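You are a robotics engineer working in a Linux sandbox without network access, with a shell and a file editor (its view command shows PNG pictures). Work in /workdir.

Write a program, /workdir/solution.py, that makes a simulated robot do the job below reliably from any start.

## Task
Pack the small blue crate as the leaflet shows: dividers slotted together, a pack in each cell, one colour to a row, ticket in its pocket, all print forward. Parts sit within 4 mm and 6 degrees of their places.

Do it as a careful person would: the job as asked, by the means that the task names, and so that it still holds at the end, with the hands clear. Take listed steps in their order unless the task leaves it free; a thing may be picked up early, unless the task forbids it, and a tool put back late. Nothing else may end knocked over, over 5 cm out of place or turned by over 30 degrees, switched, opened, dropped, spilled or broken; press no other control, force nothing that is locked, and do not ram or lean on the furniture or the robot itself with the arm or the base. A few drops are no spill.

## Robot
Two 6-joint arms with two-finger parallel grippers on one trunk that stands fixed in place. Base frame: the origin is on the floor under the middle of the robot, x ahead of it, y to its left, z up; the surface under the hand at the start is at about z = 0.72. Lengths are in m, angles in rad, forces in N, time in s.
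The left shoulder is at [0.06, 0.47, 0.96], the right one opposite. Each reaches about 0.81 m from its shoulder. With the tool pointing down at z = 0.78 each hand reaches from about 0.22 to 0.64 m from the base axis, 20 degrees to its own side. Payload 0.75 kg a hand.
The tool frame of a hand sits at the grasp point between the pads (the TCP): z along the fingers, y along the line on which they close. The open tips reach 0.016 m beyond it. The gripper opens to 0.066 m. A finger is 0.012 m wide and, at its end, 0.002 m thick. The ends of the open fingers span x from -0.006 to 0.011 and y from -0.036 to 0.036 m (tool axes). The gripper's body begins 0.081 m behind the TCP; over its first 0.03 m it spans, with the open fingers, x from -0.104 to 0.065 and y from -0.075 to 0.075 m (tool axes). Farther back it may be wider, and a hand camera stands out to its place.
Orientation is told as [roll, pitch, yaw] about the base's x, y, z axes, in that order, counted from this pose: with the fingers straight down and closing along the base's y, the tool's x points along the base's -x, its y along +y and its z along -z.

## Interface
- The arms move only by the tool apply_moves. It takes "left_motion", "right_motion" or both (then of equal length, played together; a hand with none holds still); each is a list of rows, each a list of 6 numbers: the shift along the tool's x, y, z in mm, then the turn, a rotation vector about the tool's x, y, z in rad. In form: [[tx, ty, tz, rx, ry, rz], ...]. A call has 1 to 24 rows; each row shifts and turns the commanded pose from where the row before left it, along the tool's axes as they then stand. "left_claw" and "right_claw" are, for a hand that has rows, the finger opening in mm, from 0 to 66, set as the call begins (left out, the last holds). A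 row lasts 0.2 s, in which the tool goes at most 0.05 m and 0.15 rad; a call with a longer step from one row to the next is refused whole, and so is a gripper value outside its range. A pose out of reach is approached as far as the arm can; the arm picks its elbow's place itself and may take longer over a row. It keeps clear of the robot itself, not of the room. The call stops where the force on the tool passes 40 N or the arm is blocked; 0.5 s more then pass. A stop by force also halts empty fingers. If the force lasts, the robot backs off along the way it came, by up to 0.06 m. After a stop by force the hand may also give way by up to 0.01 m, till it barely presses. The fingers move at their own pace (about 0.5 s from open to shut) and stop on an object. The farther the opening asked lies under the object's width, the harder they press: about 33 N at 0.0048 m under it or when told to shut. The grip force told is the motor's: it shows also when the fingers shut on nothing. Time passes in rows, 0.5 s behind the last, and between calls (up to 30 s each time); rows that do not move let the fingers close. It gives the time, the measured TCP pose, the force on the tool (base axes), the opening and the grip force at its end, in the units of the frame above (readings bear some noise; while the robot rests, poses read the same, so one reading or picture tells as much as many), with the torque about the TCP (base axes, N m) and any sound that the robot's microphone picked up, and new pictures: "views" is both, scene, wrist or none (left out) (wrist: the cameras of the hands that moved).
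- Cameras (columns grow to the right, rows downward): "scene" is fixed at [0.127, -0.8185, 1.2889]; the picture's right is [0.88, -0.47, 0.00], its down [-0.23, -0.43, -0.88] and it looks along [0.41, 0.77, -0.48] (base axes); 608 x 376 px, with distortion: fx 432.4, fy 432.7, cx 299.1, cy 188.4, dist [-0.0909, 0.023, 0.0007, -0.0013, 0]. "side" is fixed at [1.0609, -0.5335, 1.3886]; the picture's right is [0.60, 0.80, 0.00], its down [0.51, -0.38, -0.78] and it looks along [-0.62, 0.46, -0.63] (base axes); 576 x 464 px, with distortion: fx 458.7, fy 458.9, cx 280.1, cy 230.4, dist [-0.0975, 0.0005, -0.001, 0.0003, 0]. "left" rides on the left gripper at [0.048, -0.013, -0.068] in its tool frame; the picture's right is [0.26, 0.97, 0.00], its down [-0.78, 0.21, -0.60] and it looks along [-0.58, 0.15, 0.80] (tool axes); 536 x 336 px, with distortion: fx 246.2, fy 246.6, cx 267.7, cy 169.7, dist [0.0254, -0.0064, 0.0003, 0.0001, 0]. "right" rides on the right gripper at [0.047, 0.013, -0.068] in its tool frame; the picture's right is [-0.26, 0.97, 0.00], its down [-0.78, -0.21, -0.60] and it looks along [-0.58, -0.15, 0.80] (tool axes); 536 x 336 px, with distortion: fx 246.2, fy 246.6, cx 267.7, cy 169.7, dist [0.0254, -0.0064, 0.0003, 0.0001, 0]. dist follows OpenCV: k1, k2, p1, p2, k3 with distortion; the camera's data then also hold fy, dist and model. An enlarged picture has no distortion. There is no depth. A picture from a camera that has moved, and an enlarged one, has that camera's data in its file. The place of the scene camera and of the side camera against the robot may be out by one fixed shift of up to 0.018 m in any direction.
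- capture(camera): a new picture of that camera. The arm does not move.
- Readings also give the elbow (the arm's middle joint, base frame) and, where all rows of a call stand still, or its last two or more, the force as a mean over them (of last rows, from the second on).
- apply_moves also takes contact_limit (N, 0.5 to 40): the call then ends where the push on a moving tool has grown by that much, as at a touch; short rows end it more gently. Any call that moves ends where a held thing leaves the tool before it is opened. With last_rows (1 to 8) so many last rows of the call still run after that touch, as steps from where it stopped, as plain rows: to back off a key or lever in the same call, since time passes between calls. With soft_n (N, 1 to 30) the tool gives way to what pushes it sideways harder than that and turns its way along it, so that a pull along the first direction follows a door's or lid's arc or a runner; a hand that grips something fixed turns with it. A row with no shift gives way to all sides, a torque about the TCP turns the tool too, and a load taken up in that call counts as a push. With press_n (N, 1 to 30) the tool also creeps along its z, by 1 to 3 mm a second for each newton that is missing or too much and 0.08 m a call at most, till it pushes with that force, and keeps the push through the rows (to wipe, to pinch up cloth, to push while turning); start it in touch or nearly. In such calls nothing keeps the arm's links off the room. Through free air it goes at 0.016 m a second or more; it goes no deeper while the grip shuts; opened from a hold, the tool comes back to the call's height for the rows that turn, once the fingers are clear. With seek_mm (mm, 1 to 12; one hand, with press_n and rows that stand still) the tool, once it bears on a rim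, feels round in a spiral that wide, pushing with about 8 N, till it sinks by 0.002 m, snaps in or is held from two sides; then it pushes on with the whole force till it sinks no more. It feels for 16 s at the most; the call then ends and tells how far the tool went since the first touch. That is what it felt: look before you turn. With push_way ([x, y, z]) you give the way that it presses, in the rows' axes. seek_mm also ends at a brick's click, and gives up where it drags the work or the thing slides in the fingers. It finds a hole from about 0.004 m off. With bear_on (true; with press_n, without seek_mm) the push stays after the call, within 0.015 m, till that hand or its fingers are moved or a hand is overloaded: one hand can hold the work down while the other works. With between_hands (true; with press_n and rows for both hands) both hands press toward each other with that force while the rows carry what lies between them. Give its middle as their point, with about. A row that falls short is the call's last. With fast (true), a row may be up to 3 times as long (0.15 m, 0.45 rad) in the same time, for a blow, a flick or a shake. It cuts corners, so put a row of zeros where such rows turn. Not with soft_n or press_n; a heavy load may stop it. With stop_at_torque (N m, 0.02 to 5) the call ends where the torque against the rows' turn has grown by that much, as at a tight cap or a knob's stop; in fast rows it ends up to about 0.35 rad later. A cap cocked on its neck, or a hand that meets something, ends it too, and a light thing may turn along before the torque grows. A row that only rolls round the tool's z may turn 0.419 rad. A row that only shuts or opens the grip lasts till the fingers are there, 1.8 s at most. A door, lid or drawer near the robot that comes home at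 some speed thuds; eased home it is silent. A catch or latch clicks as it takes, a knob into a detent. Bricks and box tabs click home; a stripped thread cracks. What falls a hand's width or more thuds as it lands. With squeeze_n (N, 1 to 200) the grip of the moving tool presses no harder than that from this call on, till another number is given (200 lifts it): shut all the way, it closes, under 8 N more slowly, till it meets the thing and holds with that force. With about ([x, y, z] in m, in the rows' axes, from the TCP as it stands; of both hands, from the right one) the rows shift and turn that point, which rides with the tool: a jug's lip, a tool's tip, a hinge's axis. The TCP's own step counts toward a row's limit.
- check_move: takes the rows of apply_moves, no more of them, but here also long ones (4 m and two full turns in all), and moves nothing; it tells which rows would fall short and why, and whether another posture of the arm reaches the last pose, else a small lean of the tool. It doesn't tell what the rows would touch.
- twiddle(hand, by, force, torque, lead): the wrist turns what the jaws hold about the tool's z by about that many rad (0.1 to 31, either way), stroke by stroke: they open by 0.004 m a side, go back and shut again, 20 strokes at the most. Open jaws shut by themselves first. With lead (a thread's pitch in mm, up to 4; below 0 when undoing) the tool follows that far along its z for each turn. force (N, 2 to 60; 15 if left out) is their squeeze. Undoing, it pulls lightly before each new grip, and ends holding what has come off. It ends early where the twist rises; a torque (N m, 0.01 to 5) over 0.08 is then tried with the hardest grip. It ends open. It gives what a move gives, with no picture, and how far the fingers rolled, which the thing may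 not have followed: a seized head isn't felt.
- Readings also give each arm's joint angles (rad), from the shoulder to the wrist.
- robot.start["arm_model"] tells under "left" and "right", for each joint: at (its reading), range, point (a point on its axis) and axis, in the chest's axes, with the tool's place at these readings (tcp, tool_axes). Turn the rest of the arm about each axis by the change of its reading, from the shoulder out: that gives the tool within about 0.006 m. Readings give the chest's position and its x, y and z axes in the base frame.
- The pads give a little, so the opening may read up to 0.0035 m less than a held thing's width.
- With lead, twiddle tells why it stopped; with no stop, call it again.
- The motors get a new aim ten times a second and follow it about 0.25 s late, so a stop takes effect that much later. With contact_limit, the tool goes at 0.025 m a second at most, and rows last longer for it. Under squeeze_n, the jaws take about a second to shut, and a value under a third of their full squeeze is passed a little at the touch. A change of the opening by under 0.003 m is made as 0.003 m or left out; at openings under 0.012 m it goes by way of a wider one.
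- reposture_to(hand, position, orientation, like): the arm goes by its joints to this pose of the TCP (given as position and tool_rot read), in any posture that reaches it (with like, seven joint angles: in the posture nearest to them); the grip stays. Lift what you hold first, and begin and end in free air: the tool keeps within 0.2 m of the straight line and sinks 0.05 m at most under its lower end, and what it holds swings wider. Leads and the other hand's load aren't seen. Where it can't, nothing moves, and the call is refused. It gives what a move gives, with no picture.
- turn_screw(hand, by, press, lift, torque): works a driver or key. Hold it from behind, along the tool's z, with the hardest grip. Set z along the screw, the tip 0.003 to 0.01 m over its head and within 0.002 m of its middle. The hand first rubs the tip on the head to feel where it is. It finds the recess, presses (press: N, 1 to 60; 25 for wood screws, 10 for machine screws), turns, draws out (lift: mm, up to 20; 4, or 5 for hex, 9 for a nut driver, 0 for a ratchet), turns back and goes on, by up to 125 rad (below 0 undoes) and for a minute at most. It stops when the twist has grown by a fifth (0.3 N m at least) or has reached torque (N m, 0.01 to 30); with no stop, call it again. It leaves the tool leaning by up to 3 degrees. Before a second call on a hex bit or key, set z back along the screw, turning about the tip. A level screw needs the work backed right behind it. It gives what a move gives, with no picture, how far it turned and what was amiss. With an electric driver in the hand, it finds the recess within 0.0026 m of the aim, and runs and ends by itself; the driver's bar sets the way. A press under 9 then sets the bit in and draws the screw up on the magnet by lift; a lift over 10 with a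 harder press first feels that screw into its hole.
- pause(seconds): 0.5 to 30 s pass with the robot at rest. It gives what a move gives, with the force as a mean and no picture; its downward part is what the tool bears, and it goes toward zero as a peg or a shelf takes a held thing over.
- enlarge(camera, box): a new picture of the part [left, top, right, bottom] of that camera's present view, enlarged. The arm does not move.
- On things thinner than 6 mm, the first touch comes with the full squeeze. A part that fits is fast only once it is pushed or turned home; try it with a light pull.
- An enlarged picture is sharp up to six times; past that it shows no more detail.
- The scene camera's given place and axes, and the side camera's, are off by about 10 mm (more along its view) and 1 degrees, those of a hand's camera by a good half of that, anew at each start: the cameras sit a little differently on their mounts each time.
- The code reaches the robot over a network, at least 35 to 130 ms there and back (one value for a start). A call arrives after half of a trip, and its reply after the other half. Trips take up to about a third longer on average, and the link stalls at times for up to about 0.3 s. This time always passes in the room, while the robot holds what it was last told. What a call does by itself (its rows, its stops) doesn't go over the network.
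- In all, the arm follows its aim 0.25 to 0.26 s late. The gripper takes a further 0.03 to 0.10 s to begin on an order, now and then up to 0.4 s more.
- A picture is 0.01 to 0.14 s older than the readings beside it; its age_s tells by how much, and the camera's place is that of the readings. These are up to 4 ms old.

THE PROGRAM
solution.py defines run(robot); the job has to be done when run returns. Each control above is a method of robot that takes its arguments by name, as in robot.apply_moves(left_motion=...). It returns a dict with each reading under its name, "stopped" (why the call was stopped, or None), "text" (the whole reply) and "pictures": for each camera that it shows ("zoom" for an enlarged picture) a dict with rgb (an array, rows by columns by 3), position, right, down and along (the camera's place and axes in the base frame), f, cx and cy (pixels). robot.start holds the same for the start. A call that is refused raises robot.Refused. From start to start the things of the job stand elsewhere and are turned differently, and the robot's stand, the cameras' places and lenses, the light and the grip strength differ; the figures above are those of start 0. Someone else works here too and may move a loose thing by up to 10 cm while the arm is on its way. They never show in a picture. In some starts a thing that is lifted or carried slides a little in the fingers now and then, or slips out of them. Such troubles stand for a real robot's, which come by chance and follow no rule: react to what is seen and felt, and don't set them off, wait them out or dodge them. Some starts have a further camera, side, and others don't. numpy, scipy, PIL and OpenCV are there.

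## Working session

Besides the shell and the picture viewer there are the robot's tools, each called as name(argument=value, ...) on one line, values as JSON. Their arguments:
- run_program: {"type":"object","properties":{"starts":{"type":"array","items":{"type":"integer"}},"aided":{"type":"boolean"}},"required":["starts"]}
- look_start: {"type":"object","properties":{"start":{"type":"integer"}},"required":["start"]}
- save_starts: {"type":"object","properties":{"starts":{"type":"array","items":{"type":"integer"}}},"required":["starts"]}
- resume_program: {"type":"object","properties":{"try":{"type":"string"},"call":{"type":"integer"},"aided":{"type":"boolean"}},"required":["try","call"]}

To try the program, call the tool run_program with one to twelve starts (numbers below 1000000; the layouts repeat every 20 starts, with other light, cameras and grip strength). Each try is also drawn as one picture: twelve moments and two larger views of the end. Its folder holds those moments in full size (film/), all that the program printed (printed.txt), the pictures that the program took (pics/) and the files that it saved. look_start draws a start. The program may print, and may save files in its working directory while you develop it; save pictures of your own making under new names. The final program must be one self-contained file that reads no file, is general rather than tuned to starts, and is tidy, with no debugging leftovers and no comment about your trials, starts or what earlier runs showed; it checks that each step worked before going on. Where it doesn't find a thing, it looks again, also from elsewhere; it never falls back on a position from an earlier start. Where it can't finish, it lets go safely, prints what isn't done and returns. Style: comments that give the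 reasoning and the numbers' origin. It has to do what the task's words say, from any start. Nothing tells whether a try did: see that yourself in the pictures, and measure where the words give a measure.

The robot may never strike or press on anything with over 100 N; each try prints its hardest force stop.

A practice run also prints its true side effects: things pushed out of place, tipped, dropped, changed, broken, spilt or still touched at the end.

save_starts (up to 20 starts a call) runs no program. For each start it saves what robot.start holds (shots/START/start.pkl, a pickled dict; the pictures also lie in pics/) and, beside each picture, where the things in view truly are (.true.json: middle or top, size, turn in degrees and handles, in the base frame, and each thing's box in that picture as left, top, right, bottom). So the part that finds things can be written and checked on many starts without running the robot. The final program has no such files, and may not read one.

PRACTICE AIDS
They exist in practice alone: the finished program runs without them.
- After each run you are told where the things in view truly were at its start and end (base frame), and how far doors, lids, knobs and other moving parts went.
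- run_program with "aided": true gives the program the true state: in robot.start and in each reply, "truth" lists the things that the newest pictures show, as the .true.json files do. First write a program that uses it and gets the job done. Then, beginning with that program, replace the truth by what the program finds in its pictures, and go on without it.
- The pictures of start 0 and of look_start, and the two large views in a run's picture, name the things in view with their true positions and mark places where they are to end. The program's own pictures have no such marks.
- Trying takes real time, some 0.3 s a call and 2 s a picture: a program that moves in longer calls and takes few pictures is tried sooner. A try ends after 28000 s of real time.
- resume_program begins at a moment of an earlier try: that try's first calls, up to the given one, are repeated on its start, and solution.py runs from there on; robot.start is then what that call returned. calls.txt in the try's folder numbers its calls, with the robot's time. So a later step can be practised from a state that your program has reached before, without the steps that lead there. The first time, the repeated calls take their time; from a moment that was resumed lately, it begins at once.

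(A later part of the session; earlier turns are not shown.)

```bash
cd /workdir && ls -la . src tools exp runs && cat src/10_geometry.py && cat exp/base.py
```

```text
.:
total 48
drwxr-xr-x 10 agent agent 4096 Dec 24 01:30 .
drwxr-xr-x 22 root  root  4096 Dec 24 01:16 ..
drwxr-xr-x  2 agent agent 4096 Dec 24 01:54 exp
drwxr-xr-x  2 agent agent 4096 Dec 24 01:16 pics
drwxr-xr-x 14 agent agent 4096 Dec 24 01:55 runs
drwxr-xr-x 22 agent agent 4096 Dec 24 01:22 shots
-rw-r--r--  1 agent agent 4881 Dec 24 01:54 solution.py
drwxr-xr-x  2 agent agent 4096 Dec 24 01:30 src
drwxr-xr-x  3 agent agent 4096 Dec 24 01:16 start0
drwxr-xr-x  2 agent agent 4096 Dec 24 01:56 tools
drwxr-xr-x  2 agent agent 4096 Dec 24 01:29 v

exp:
total 32
drwxr-xr-x  2 agent agent 4096 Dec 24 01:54 .
drwxr-xr-x 10 agent agent 4096 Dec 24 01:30 ..
-rw-r--r--  1 agent agent 3853 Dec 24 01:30 base.py
-rw-r--r--  1 agent agent 1173 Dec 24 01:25 e1.py
-rw-r--r--  1 agent agent 1816 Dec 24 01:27 e2.py
-rw-r--r--  1 agent agent 1969 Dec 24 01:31 e3.py
-rw-r--r--  1 agent agent  501 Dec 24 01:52 e4.py
-rw-r--r--  1 agent agent 1028 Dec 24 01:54 e5.py

runs:
total 56
drwxr-xr-x 14 agent agent 4096 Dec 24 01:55 .
drwxr-xr-x 10 agent agent 4096 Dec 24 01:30 ..
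drwxr-xr-x  3 agent agent 4096 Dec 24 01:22 002_start1
drwxr-xr-x  4 agent agent 4096 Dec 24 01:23 003_start10
drwxr-xr-x  4 agent agent 4096 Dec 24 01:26 004_start14
drwxr-xr-x  4 agent agent 4096 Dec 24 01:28 005_start14
drwxr-xr-x  4 agent agent 4096 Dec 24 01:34 006_start1
drwxr-xr-x  4 agent agent 4096 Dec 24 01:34 006_start10
drwxr-xr-x  4 agent agent 4096 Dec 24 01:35 006_start12
drwxr-xr-x  4 agent agent 4096 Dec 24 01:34 006_start16
drwxr-xr-x  4 agent agent 4096 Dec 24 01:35 006_start4
drwxr-xr-x  4 agent agent 4096 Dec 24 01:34 006_start9
drwxr-xr-x  4 agent agent 4096 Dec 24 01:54 007_start4
drwxr-xr-x  4 agent agent 4096 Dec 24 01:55 008_start0

src:
total 12
drwxr-xr-x  2 agent agent 4096 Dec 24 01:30 .
drwxr-xr-x 10 agent agent 4096 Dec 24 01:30 ..
-rw-r--r--  1 agent agent 1625 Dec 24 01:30 10_geometry.py

tools:
total 230976
drwxr-xr-x  2 agent agent      4096 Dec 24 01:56 .
drwxr-xr-x 10 agent agent      4096 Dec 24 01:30 ..
-rw-r--r--  1 agent agent      2445 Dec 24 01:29 common.py
-rw-r--r--  1 agent agent       928 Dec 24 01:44 cp.pkl
-rw-r--r--  1 agent agent       761 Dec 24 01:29 m1.pkl
-rw-r--r--  1 agent agent       760 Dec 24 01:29 m1.py
-rw-r--r--  1 agent agent       592 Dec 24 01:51 m10.py
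-rw-r--r--  1 agent agent       509 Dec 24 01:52 m11.py
-rw-r--r--  1 agent agent       752 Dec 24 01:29 m2.py
-rw-r--r--  1 agent agent  14776496 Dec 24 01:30 m3.pkl
-rw-r--r--  1 agent agent      1026 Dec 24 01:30 m3.py
-rw-r--r--  1 agent agent       537 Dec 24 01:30 m4.py
-rw-r--r--  1 agent agent 221453424 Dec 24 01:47 m5.pkl
-rw-r--r--  1 agent agent      1583 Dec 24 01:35 m5.py
-rw-r--r--  1 agent agent      1827 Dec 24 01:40 m6.py
-rw-r--r--  1 agent agent       649 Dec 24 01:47 m7.py
-rw-r--r--  1 agent agent    189053 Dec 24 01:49 m8.pkl
-rw-r--r--  1 agent agent      1177 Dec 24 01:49 m8.py
-rw-r--r--  1 agent agent      2327 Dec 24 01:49 m9.py
-rw-r--r--  1 agent agent       608 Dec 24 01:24 mont.py
-rw-r--r--  1 agent agent      8767 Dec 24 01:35 proto.py
-rw-r--r--  1 agent agent      1502 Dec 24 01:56 reach.py
-rw-r--r--  1 agent agent       529 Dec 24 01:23 sheet.py
-rw-r--r--  1 agent agent       847 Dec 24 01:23 tab.py
import itertools

import cv2
import numpy as np
from scipy.optimize import least_squares

MM = 0.001
DEG = np.pi / 180


# ---------------------------------------------------------------------------
# Poses: 4 x 4 matrices; a small change of pose is [shift, rotation vector]
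# ---------------------------------------------------------------------------

def rotation(vector):
    return cv2.Rodrigues(np.asarray(vector, float).reshape(3, 1))[0]


def rotation_vector(matrix):
    axis = np.array([matrix[2, 1] - matrix[1, 2], matrix[0, 2] - matrix[2, 0], matrix[1, 0] - matrix[0, 1]]) / 2
    sine, cosine = np.linalg.norm(axis), (np.trace(matrix) - 1) / 2
    if cosine < -0.9:
        return cv2.Rodrigues(np.ascontiguousarray(matrix))[0].ravel()
    return axis if sine < 1e-12 else axis * np.arctan2(sine, cosine) / sine


def frame(position=(0, 0, 0), turn=(0, 0, 0)):
    pose = np.eye(4)
    pose[:3, :3] = turn if np.ndim(turn) == 2 else rotation(turn)
    pose[:3, 3] = position
    return pose


def twist(change):
    return frame(change[:3], change[3:6])


def untwist(pose):
    return np.r_[pose[:3, 3], rotation_vector(pose[:3, :3])]


def inverse(pose):
    return frame(-pose[:3, :3].T @ pose[:3, 3], pose[:3, :3].T)


def apply(pose, points):
    return np.asarray(points) @ pose[:3, :3].T + pose[:3, 3]


def unit(vectors):
    return vectors / (np.linalg.norm(vectors, axis=-1, keepdims=True) + 1e-12)


def yaw_of(pose):
    return np.arctan2(pose[1, 0], pose[0, 0])


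def wrap(angle):
    return (angle + np.pi) % (2 * np.pi) - np.pi


def raised(pose, height):
    return frame([0, 0, height]) @ pose

import numpy as np, pickle, time
from scipy.spatial.transform import Rotation as Rot
R0=np.diag([-1.,1.,-1.])
def T(R,p):
    M=np.eye(4); M[:3,:3]=R; M[:3,3]=p; return M
def rv(v): return Rot.from_rotvec(v).as_matrix()
def lg(R): return Rot.from_matrix(R).as_rotvec()
def pose(p,roll=0,pitch=0,yaw=0): return T(Rot.from_euler('xyz',np.radians([roll,pitch,yaw])).as_matrix()@R0,p)
def read(r,h): return T(Rot.from_euler('xyz',r[h+'_tool_rot']).as_matrix()@R0,r[h+'_position'])
LOG=[]
class Arm:
    def __init__(s,robot,h):
        s.robot=robot; s.h=h; s.r=robot.start; s.cmd=read(robot.start,h)
    def go(s,G,step=0.03,turn=0.12,rest=0,claw=None,pic=False,tag='',**kw):
        d=G[:3,3]-s.cmd[:3,3]; w=lg(s.cmd[:3,:3].T@G[:3,:3])
        n=max(1,int(np.ceil(max(np.linalg.norm(d)/step,np.linalg.norm(w)/turn))))
        rows=[];R=s.cmd[:3,:3]
        for i in range(n):
            rows.append([*map(float,R.T@d/n*1000),*map(float,w/n)]); R=R@rv(w/n)
        rows+=[[0.]*6]*rest
        for i in range(0,len(rows),24):
            a={s.h+'_motion':rows[i:i+24]}
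            if claw is not None: a[s.h+'_claw']=claw
            s.r=s.robot.apply_moves(**a,**kw)
        s.cmd=G.copy()
        M=read(s.r,s.h)
        print(tag,s.h,'t',s.r['time_s'],'cmd',np.round(G[:3,3],4),'err mm',np.round((M[:3,3]-G[:3,3])*1000,1),'deg',np.round(np.degrees(lg(M[:3,:3]@G[:3,:3].T)),2),'F',s.r[s.h+'_contact_force'],'w',s.r[s.h+'_grip_width'],s.r[s.h+'_grip_force'],s.r['stopped'])
        e=dict(tag=tag,h=s.h,cmd=G.copy(),r={k:v for k,v in s.r.items() if k!='pictures'},pics=[])
        LOG.append(e)
        if pic: s.pic()
        return s.r
    def pic(s,cam=None,box=None):
        cam=cam or s.h
        r=s.robot.capture(camera=cam) if box is None else s.robot.enlarge(camera=cam,box=box)
        p=dict(list(r['pictures'].values())[0]); p['cam']=cam; p['box']=box; p['truth']=r.get('truth')
        LOG[-1]['pics'].append(p)
        return p
def save(): pickle.dump(LOG,open('log.pkl','wb'))
def camT(p): return T(np.column_stack([p['right'],p['down'],p['along']]),p['position'])
def truth(robot,name):
    t=robot.start['truth']
    t=t['things'] if isinstance(t,dict) and 'things' in t else t
    return [T(rv([0,0,np.radians(x['yaw'])]),[*x['centre'][:2],x['foot_top_z'][0]]) for x in t if x['name']==name]
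def zoom_at(A,P,k,cam=None):
    cam=cam or A.h
    p0=A.robot.start['pictures'][cam]
    C=camT(p0)
    if cam in('left','right'): C=read(A.r,cam)@np.linalg.inv(read(A.robot.start,cam))@C
    q=np.linalg.inv(C)@np.r_[P[:3],1]; u=p0['cx']+p0['f']*q[0]/q[2]; v=p0['cy']+p0['f']*q[1]/q[2]
    H,W=p0['rgb'].shape[:2]; w=W/k/2;h=H/k/2
    u=np.clip(u,w,W-w);v=np.clip(v,h,H-h)
    return A.pic(cam,[int(u-w),int(v-h),int(u+w),int(v+h)])
class Kin:
    def __init__(s,start,h):
        m=start['arm_model'][h]; J=[0,1,3,4,5,6]
        s.at=np.array(m['at'])[J]; s.rng=np.array(m['range'])[J]; s.pt=np.array(m['point'])[J]+start['chest position']; s.ax=np.array(m['axis'])[J]
        s.ax/=np.linalg.norm(s.ax,axis=1)[:,None]
        U,_,V=np.linalg.svd(np.array(m['tool_axes']).T); s.home=T(U@V,np.array(m['tcp'])+start['chest position'])
    def fk(s,q,jac=False):
        M=np.eye(4); A=[];P=[]
        for a,p,d in zip(s.ax,s.pt,q-s.at):
            A.append(M[:3,:3]@a);P.append(M[:3,:3]@p+M[:3,3]); R=rv(a*d); M=M@T(R,p-R@p)
        M=M@s.home
        if not jac: return M
        A=np.array(A);P=np.array(P)
        return M,np.hstack([np.cross(A,M[:3,3]-P),A]).T,P
    def ik(s,G,q):
        q=np.array(q,float)
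        for i in range(40):
            M,J,P=s.fk(q,True); e=np.r_[G[:3,3]-M[:3,3],lg(G[:3,:3]@M[:3,:3].T)]
            if abs(e).max()<1e-6: return q
            d=np.linalg.solve(J.T@J+1e-6*np.eye(6),J.T@e); q+=d*min(1,.4/abs(d).max())
        return None
def joints(r,h): return np.array(r[h+'_joint angles'])[[0,1,3,4,5,6]]
```

```bash
cd /workdir && cat tools/proto.py && cat tools/common.py && cat tools/reach.py
```

```text
exec(open('/workdir/src/10_geometry.py').read())
import pickle,json
def box(x,y,z,r=0): return [min(x),min(y),min(z),max(x),max(y),max(z),r]
class Shape:
    def __init__(s,boxes,step=5):
        s.set_boxes(boxes); B=s.boxes
        rows=[]
        for i,b in enumerate(B):
            for ax in range(3):
                n=max(1,int(round((b[3+ax]-b[ax]-2*b[6])/(step*MM))))
                for sa,sb in itertools.product((-1,1),repeat=2):
                    for k in range(n): rows.append((i,ax,sa,sb,(k+.5)/n))
        s.rows=np.array(rows); s.place()
        e=0.35*MM
        c=s.P+s.r[:,None]*(s.A+s.B)
        keep=~(s.inside(c+e*(s.A-s.B))|s.inside(c+e*(s.B-s.A))|s.inside(c+e*(s.B+s.A)))
        s.rows=s.rows[keep]; s.place()
    def set_boxes(s,b): s.boxes=np.array(b,float)*MM
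    def place(s):
        i,ax,sa,sb=s.rows[:,:4].astype(int).T; f=s.rows[:,4]; b=s.boxes[i]; I=np.eye(3)
        s.T=I[ax]; s.A=I[(ax+1)%3]*sa[:,None]; s.B=I[(ax+2)%3]*sb[:,None]; s.r=b[:,6]
        half=(b[:,3:6]-b[:,:3])/2-s.r[:,None]
        s.P=(b[:,:3]+b[:,3:6])/2+half*(s.A+s.B+s.T*(2*f[:,None]-1)); s.box=i
    def inside(s,P): return ((P[:,None]>s.boxes[:,:3])&(P[:,None]<s.boxes[:,3:6])).all(2).any(1)
    def hit(s,eye,P):
        d=(P-eye); d=np.where(abs(d)<1e-9,1e-9,d); iv=(1/d).astype(np.float32)
        sh=0.3*s.boxes[:,6:7]+0.05*MM
        lo=(s.boxes[:,:3]+sh-eye).astype(np.float32); hi=(s.boxes[:,3:6]-sh-eye).astype(np.float32)
        t0=np.zeros((len(P),len(lo)),np.float32); t1=np.full_like(t0,np.inf)
        for k in range(3):
            a=iv[:,k:k+1]*lo[:,k]; b=iv[:,k:k+1]*hi[:,k]
            np.maximum(t0,np.minimum(a,b),out=t0); np.minimum(t1,np.maximum(a,b),out=t1)
        return np.where(t0<t1,t0,np.inf).min(1)
class View:
    def __init__(s,p):
        s.p=p; s.rgb=p['rgb'].astype(np.float32); s.h,s.w=s.rgb.shape[:2]
        U,_,V=np.linalg.svd(np.column_stack([p['right'],p['down'],p['along']])); s.told=frame(p['position'],U@V)
        s.f=np.array([p['f'],p.get('fy',p['f'])]); s.c=np.array([p['cx'],p['cy']])+C0; s.dist=p.get('dist',np.zeros(5))
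    def project(s,q):
        z=np.maximum(q[...,2],1e-3); x=np.clip(q[...,0]/z,-1.6,1.6); y=np.clip(q[...,1]/z,-1.6,1.6)
        k1,k2,p1,p2,k3=s.dist; r=x*x+y*y; g=1+r*(k1+r*(k2+r*k3))
        return s.c+s.f*np.stack([x*g+2*p1*x*y+p2*(r+2*x*x),y*g+p1*(r+2*y*y)+2*p2*x*y],-1)
    def sample(s,uv):
        uv=uv.astype(np.float32); return cv2.remap(s.rgb,uv[...,0],uv[...,1],cv2.INTER_CUBIC,borderMode=cv2.BORDER_REPLICATE)
C0=np.zeros(2)
def blue(c): return (c[...,2]-c[...,0])>0.2*(c[...,2]+c[...,0])+6
def dark(c): return (c.max(-1)<75)&(c.max(-1)-c.min(-1)<18)
def edges(view,M,S,reach,test,crease=True,others=(),hard=False,minc=10,nodark=True):
    eye=inverse(M)[:3,3]; v=eye-S.P
    fa=(v*S.A).sum(1); fb=(v*S.B).sum(1)
    sil=(fa>0)!=(fb>0); cr=(fa>0)&(fb>0)&((S.A[:,2]>.5)|(S.B[:,2]>.5))&crease&(np.minimum(fa,fb)>0.25*np.hypot(fa,fb))
    idx=np.flatnonzero(sil|cr); 
    n=unit(np.cross(v[idx],S.T[idx])); mid=(S.A+S.B)[idx]/2**.5
    n*=np.where(sil[idx],np.sign((n*mid).sum(1)),-np.sign(n[:,2]))[:,None]
    off=np.where(sil[idx,None],n,mid)
    P=S.P[idx]+off*S.r[idx,None]; q=apply(M,P); uv=view.project(q)
    ok=(q[:,2]>.02)&(uv>3).all(1)&(uv<[view.w-4,view.h-4]).all(1)
    idx,P,n,uv,off,q=[a[ok] for a in (idx,P,n,uv,off,q)]
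    if not len(idx): return None
    dist=np.linalg.norm(q,axis=1); px=(q[:,2]/view.f[0])[:,None]
    t=S.hit(eye,P+off*(0.3*S.r[idx,None]+0.1*MM)); ok=t>1-0.3*MM/dist
    t2=S.hit(eye,P+n*(px*2+0.3*S.r[idx,None])); ok&=(t2>1+1*MM/dist)|~sil[idx]
    free=np.isinf(t2)
    if hard: ok&=free
    for O,N in others:
        X=inverse(N)@M; ok&=O.hit(apply(X,eye),apply(X,P+n*px*2))>1; ok&=O.hit(apply(X,eye),apply(X,P-n*px*2))>1
    idx,P,n,uv,off,free=[a[ok] for a in (idx,P,n,uv,off,free)]
    if not len(idx): return None
    tg=unit(view.project(apply(M,P+S.T[idx]*1e-4))-uv); nr=tg[:,::-1]*[1,-1]
    nr*=np.sign(((view.project(apply(M,P+n*1e-4))-uv)*nr).sum(1))[:,None]
    ss=np.arange(-reach-2.5,reach+2.6,.5)
    g=uv[:,None]+ss[:,None]*nr[:,None]
    prof=sum(view.sample(g+k*tg[:,None]) for k in(-1,0,1))/3
    d=prof[:,2:]-prof[:,:-2]; G=np.pad(np.linalg.norm(d,axis=2),((0,0),(1,1)))
    c=G[:,4:-4]; l=G[:,3:-5]; r=G[:,5:-3]; ci=prof[:,:-8]; co=prof[:,8:]
    ti,to=test(ci),test(co)
    good=(c>=l)&(c>r)&(c>minc)&ti
    if nodark: good&=~dark(co)
    good&=np.where(sil[idx,None],~to|~free[:,None],to&(ci.sum(2)>1.15*co.sum(2)))
    good&=c>0.4*(c*good).max(1,keepdims=True)
    pos=ss[4:-4]+.25*(r-l)/np.maximum(2*c-l-r,1e-6)
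    cost=np.where(good,abs(pos),1e3); k=np.argsort(cost,1)[:,:3]
    cand=np.where(np.take_along_axis(good,k,1),np.take_along_axis(pos,k,1),1e3)
    return dict(idx=idx,P=P,off=off,uv=uv,nr=nr,cand=cand,sil=sil[idx],free=free)
def resid(view,M,E,P=None):
    d=((view.project(apply(M,E['P'] if P is None else P))-E['uv'])*E['nr']).sum(1)[:,None]-E['cand']
    return np.take_along_axis(d,abs(d).argmin(1)[:,None],1)[:,0]
def fit(view,M,S,test,stages,W=None,**kw):
    M0=M; W=1/np.array([.03]*3+[.08]*3) if W is None else W
    for reach,SS in stages:
        E=edges(view,M,SS or S,reach,test,crease=reach<=4,hard=reach>4,**kw)
        if E is None: return M,None,0
        for sc in (reach/2,reach/3,reach/4,reach/5):
            sc=max(sc,.5); r=resid(view,M,E); J=np.stack([(resid(view,twist(e*1e-6)@M,E)-r)/1e-6 for e in np.eye(6)],1)
            w=(abs(r)<100)*(abs(J).max(1)<1e5)/(1+(r/sc)**2)**2/sc**2/4
            x=untwist(M@inverse(M0))
            M=twist(np.linalg.solve(J.T@(J*w[:,None])+np.diag(W**2),-J.T@(w*r)-W**2*x))@M
    r=resid(view,M,E)
    return M,E,(abs(r)<1).mean()
def draw(view,M,E,s=2,im=None):
    if im is None: im=cv2.resize(view.p['rgb'],None,fx=s,fy=s,interpolation=cv2.INTER_CUBIC)
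    if E is None: return im
    r=resid(view,M,E); uv=view.project(apply(M,E['P']))
    for p,e in zip(uv,r): cv2.circle(im,tuple(np.round(((p+.5)*s-.5)*8).astype(int)),8,(0,255,0) if abs(e)<1 else (255,0,0),-1,cv2.LINE_AA,3)
    return im
CP=dict(IX=138,IY=76.5,t=3,OX=146,OY=84.5,H=88,rz=80,fl=5,z1=18,z2=41,z3=47,z4=70,px=13.85,wx=5.3,py=15.6,wy=6,gx=46.5,gy=26,gap=5,rt=2.6,rd=6,rh=67,rr=1.5,r2=1.,PX=42,PY=93.5,pw=37,po=40,pz0=28,pz1=58,pz2=70,pl=3,plz=26)
def crate(p):
    g=type('o',(),p); B=[box((-g.IX,g.IX),(-g.IY,g.IY),(0,g.fl))]
    for s in(-1,1):
        wy=(s*g.IY,s*(g.IY+g.t)); wx=(s*g.IX,s*(g.IX+g.t))
        for z in((0,g.z1),(g.z2,g.z3),(g.z4,g.rz+2)):
            B+=[box((-g.IX-g.t,g.IX+g.t),wy,z),box(wx,(-g.IY,g.IY),z)]
        B+=[box((k*g.px-g.wx/2,k*g.px+g.wx/2),wy,(g.z1,g.z4)) for k in range(-10,11)]
        B+=[box(wx,(k*g.py-g.wy/2,k*g.py+g.wy/2),(g.z1,g.z4)) for k in range(-5,6)]
        B+=[box((-g.OX,g.OX),(s*g.IY,s*g.OY),(g.rz,g.H),g.rr),box((s*g.IX,s*g.OX),(-g.OY,g.OY),(g.rz,g.H),g.rr)]
        for a,b in itertools.product((-1,1),repeat=2):
            B+=[box((a*g.gx+b*g.gap/2,a*g.gx+b*(g.gap/2+g.rt)),(s*g.IY,s*(g.IY-g.rd)),(g.fl,g.rh),g.r2),
                box((s*g.IX,s*(g.IX-g.rd)),(a*g.gy+b*g.gap/2,a*g.gy+b*(g.gap/2+g.rt)),(g.fl,g.rh),g.r2)]
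        B+=[box((s*g.pw,s*g.po),(-g.OY,-g.PY),(g.pz0,g.pz2),g.r2)]
    B+=[box((-g.PX,g.PX),(-g.IY-g.t,-g.OY),(g.plz,g.rz+2)),box((-g.po,g.po),(-g.PY,-g.PY+g.pl),(g.pz0,g.pz1),g.r2)]
    return B
def loadpic(f):
    p=json.load(open(f[:-4]+'.json')); p['rgb']=cv2.imread(f)[...,::-1].copy(); return p
def sh(M): v=untwist(M); return np.round(np.r_[v[:3]*1000,np.degrees(v[3:])],2)
np.set_printoptions(precision=3,suppress=True,linewidth=170)
def grid(ims,cols,f):
    h=max(i.shape[0] for i in ims); w=max(i.shape[1] for i in ims)
    P=[np.pad(i,((0,h-i.shape[0]),(0,w-i.shape[1]),(0,0))) for i in ims]
    while len(P)%cols: P.append(np.zeros_like(P[0]))
    cv2.imwrite(f,np.vstack([np.hstack(P[i:i+cols]) for i in range(0,len(P),cols)])[...,::-1])
HULL=Shape([box((-146,146),(-84.5,84.5),(80,88),1.5),box((-141,141),(-79.5,79.5),(0,81))],6)
def coarse(view,M,S,test,span=40):
    m=np.where(test(view.rgb),1.,np.where(dark(view.rgb),0,-1.)).astype(np.float32); m=cv2.GaussianBlur(m,(0,0),span/10)
    eye=inverse(M)[:3,3]; v=eye-S.P; idx=np.flatnonzero(((v*S.A).sum(1)>0)!=((v*S.B).sum(1)>0))
    n=unit(np.cross(v[idx],S.T[idx])); n*=np.sign((n*(S.A+S.B)[idx]).sum(1))[:,None]; P=S.P[idx]+n*S.r[idx,None]
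    ok=np.isinf(S.hit(eye,P+n*.002)); P=P[ok]; n=n[ok]
    best=[]
    a=np.linspace(-span,span,17)/view.f[0]
    Rs=np.array([rotation([x,y,z]) for x in a for y in a for z in(-.06,0,.06)])
    q=apply(M,P); d=(n@M[:3,:3].T)*q[:,2:]*span/6/view.f[0]
    def val(Q):
        uv=view.project(np.einsum('rij,nj->rni',Rs,Q)).astype(np.float32); return cv2.remap(m,uv[...,0],uv[...,1],cv2.INTER_LINEAR)
    sc=(val(q-d)-val(q+d)).mean(1)
    return frame(turn=Rs[sc.argmax()])@M
import numpy as np, cv2, pickle, json, glob, sys
from scipy.spatial.transform import Rotation as Rot
from scipy.optimize import least_squares
np.set_printoptions(precision=3,suppress=True,linewidth=170)
R0=np.diag([-1.,1.,-1.])
def T(R,p):
    M=np.eye(4); M[:3,:3]=R; M[:3,3]=p; return M
def rv(v): return Rot.from_rotvec(v).as_matrix()
def lg(R): return Rot.from_matrix(R).as_rotvec()
def ex(x): return T(rv(x[3:6]),x[:3])
def ln(M): return np.r_[M[:3,3],lg(M[:3,:3])]
def sh(M): v=ln(M); return np.round(np.r_[v[:3]*1000,np.degrees(v[3:])],2)
inv=np.linalg.inv
def read(r,h): return T(Rot.from_euler('xyz',r[h+'_tool_rot']).as_matrix()@R0,r[h+'_position'])
def camT(p):
    U,_,V=np.linalg.svd(np.column_stack([p['right'],p['down'],p['along']])); return T(U@V,p['position'])
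def loadpic(f):
    p=json.load(open(f[:-4]+'.json')); p['rgb']=cv2.imread(f)[...,::-1].copy(); return p
def proj(p,M,P):
    q=P@M[:3,:3].T+M[:3,3]; x=q[...,0]/q[...,2]; y=q[...,1]/q[...,2]
    if 'dist' in p:
        k1,k2,p1,p2,k3=p['dist']; r=x*x+y*y; s=1+r*(k1+r*(k2+r*k3))
        x,y=x*s+2*p1*x*y+p2*(r+2*x*x),y*s+p1*(r+2*y*y)+2*p2*x*y
    return np.stack([p['cx']+p['f']*x,p['cy']+p.get('fy',p['f'])*y],-1)
def pnp(p,M,P,uv):
    r=least_squares(lambda x:(proj(p,M@ex(x),P)-uv).ravel(),np.zeros(6)); print('pnp res',np.round(r.fun,1),sh(ex(r.x)))
    return M@ex(r.x)
def rect(p,M,o,a,b,ra,rb,s=4,tick=10):
    A,B=np.meshgrid(np.arange(ra[0],ra[1],1/s),np.arange(rb[1],rb[0],-1/s))
    P=(np.array(o)+A[...,None]*np.array(a)+B[...,None]*np.array(b))/1000
    uv=proj(p,M,P).astype(np.float32)
    im=cv2.remap(p['rgb'],uv[...,0],uv[...,1],cv2.INTER_CUBIC)
    im=(255*(im/255.)**0.7).astype(np.uint8)
    ov=im.copy()
    for t in range(int(np.ceil(ra[0]/tick))*tick,ra[1],tick):
        x=int((t-ra[0])*s); cv2.line(ov,(x,0),(x,im.shape[0]),(255,0,0),1)
    for t in range(int(np.ceil(rb[0]/tick))*tick,rb[1],tick):
        y=int((rb[1]-t)*s); cv2.line(ov,(0,y),(im.shape[1],y),(255,0,0),1)
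    im=cv2.addWeighted(im,0.7,ov,0.3,0)
    for t in range(int(np.ceil(ra[0]/tick))*tick,ra[1],tick): cv2.putText(im,str(t),(int((t-ra[0])*s)+1,10),0,0.33,(255,255,255),1)
    for t in range(int(np.ceil(rb[0]/tick))*tick,rb[1],tick): cv2.putText(im,str(t),(0,int((rb[1]-t)*s)-1),0,0.33,(255,255,255),1)
    return im
def stack(ims,f):
    w=max(i.shape[1] for i in ims)
    cv2.imwrite(f,np.vstack([np.pad(i,((0,2),(0,w-i.shape[1]),(0,0))) for i in ims])[...,::-1])
from proto import *
import glob
def things(s):
    th={}
    for f in glob.glob(f'shots/{s}/pics/*.true.json'):
        for t in json.load(open(f))['things']: th[(t['name'],tuple(t['centre']))]=t
    return list(th.values())
SH={'l':np.array([.06,.47,.96]),'r':np.array([.06,-.47,.96])}
def dist(h,p,yaw,z,tilt,off=0):
    u=np.stack([np.cos(yaw),np.sin(yaw)],-1); best=9
    for t in np.linspace(-tilt,tilt,7):
        w=p+u*(.2*np.sin(t*DEG)+off*t/max(tilt,1e-9))-SH[h][:2]; best=np.minimum(best,np.sqrt((w**2).sum(-1)+(z+.2*np.cos(t*DEG)-.96)**2))
    return best
L=.592
for s in range(20):
    th=things(s); c=[t for t in th if t['name']=='small crate'][0]; tr=[t for t in th if t['name']=='flavour tray'][0]
    yaw=c['yaw']*DEG; line='%2d %s %4d tray %s '%(s,c['centre'][:2],c['yaw'],tr['centre'][:2])
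    for dx in(0,-.04,-.10):
        C=frame([c['centre'][0]+dx,c['centre'][1],0],[0,0,yaw])@frame([0,.0045,0]); P=lambda x,y:apply(C,[x,y,0])[:2]
        cells=''
        for y in(.051,0,-.051):
            for x in(-.092,0,.092):
                l,r=[dist(h,P(x,y),yaw,.97,28)<L for h in'lr']; cells+='B' if l and r else 'L' if l else 'r' if r else '.'
            cells+=' '
        dv=''.join('r' if dist('r',P(x,y),yaw+a,.885,25,o)<L else '.' for x,y,a,o in[(0,.0255,0,.02),(0,-.0255,0,.02),(-.046,0,np.pi/2,0),(.046,0,np.pi/2,0),(0,-.088,0,0)])
        line+=' | '+cells+dv
    print(line, sum(dist('r',np.array(t['centre'][:2]),t['yaw']*DEG,.97,28)<L for t in th if 'pack' in t['name']))
```

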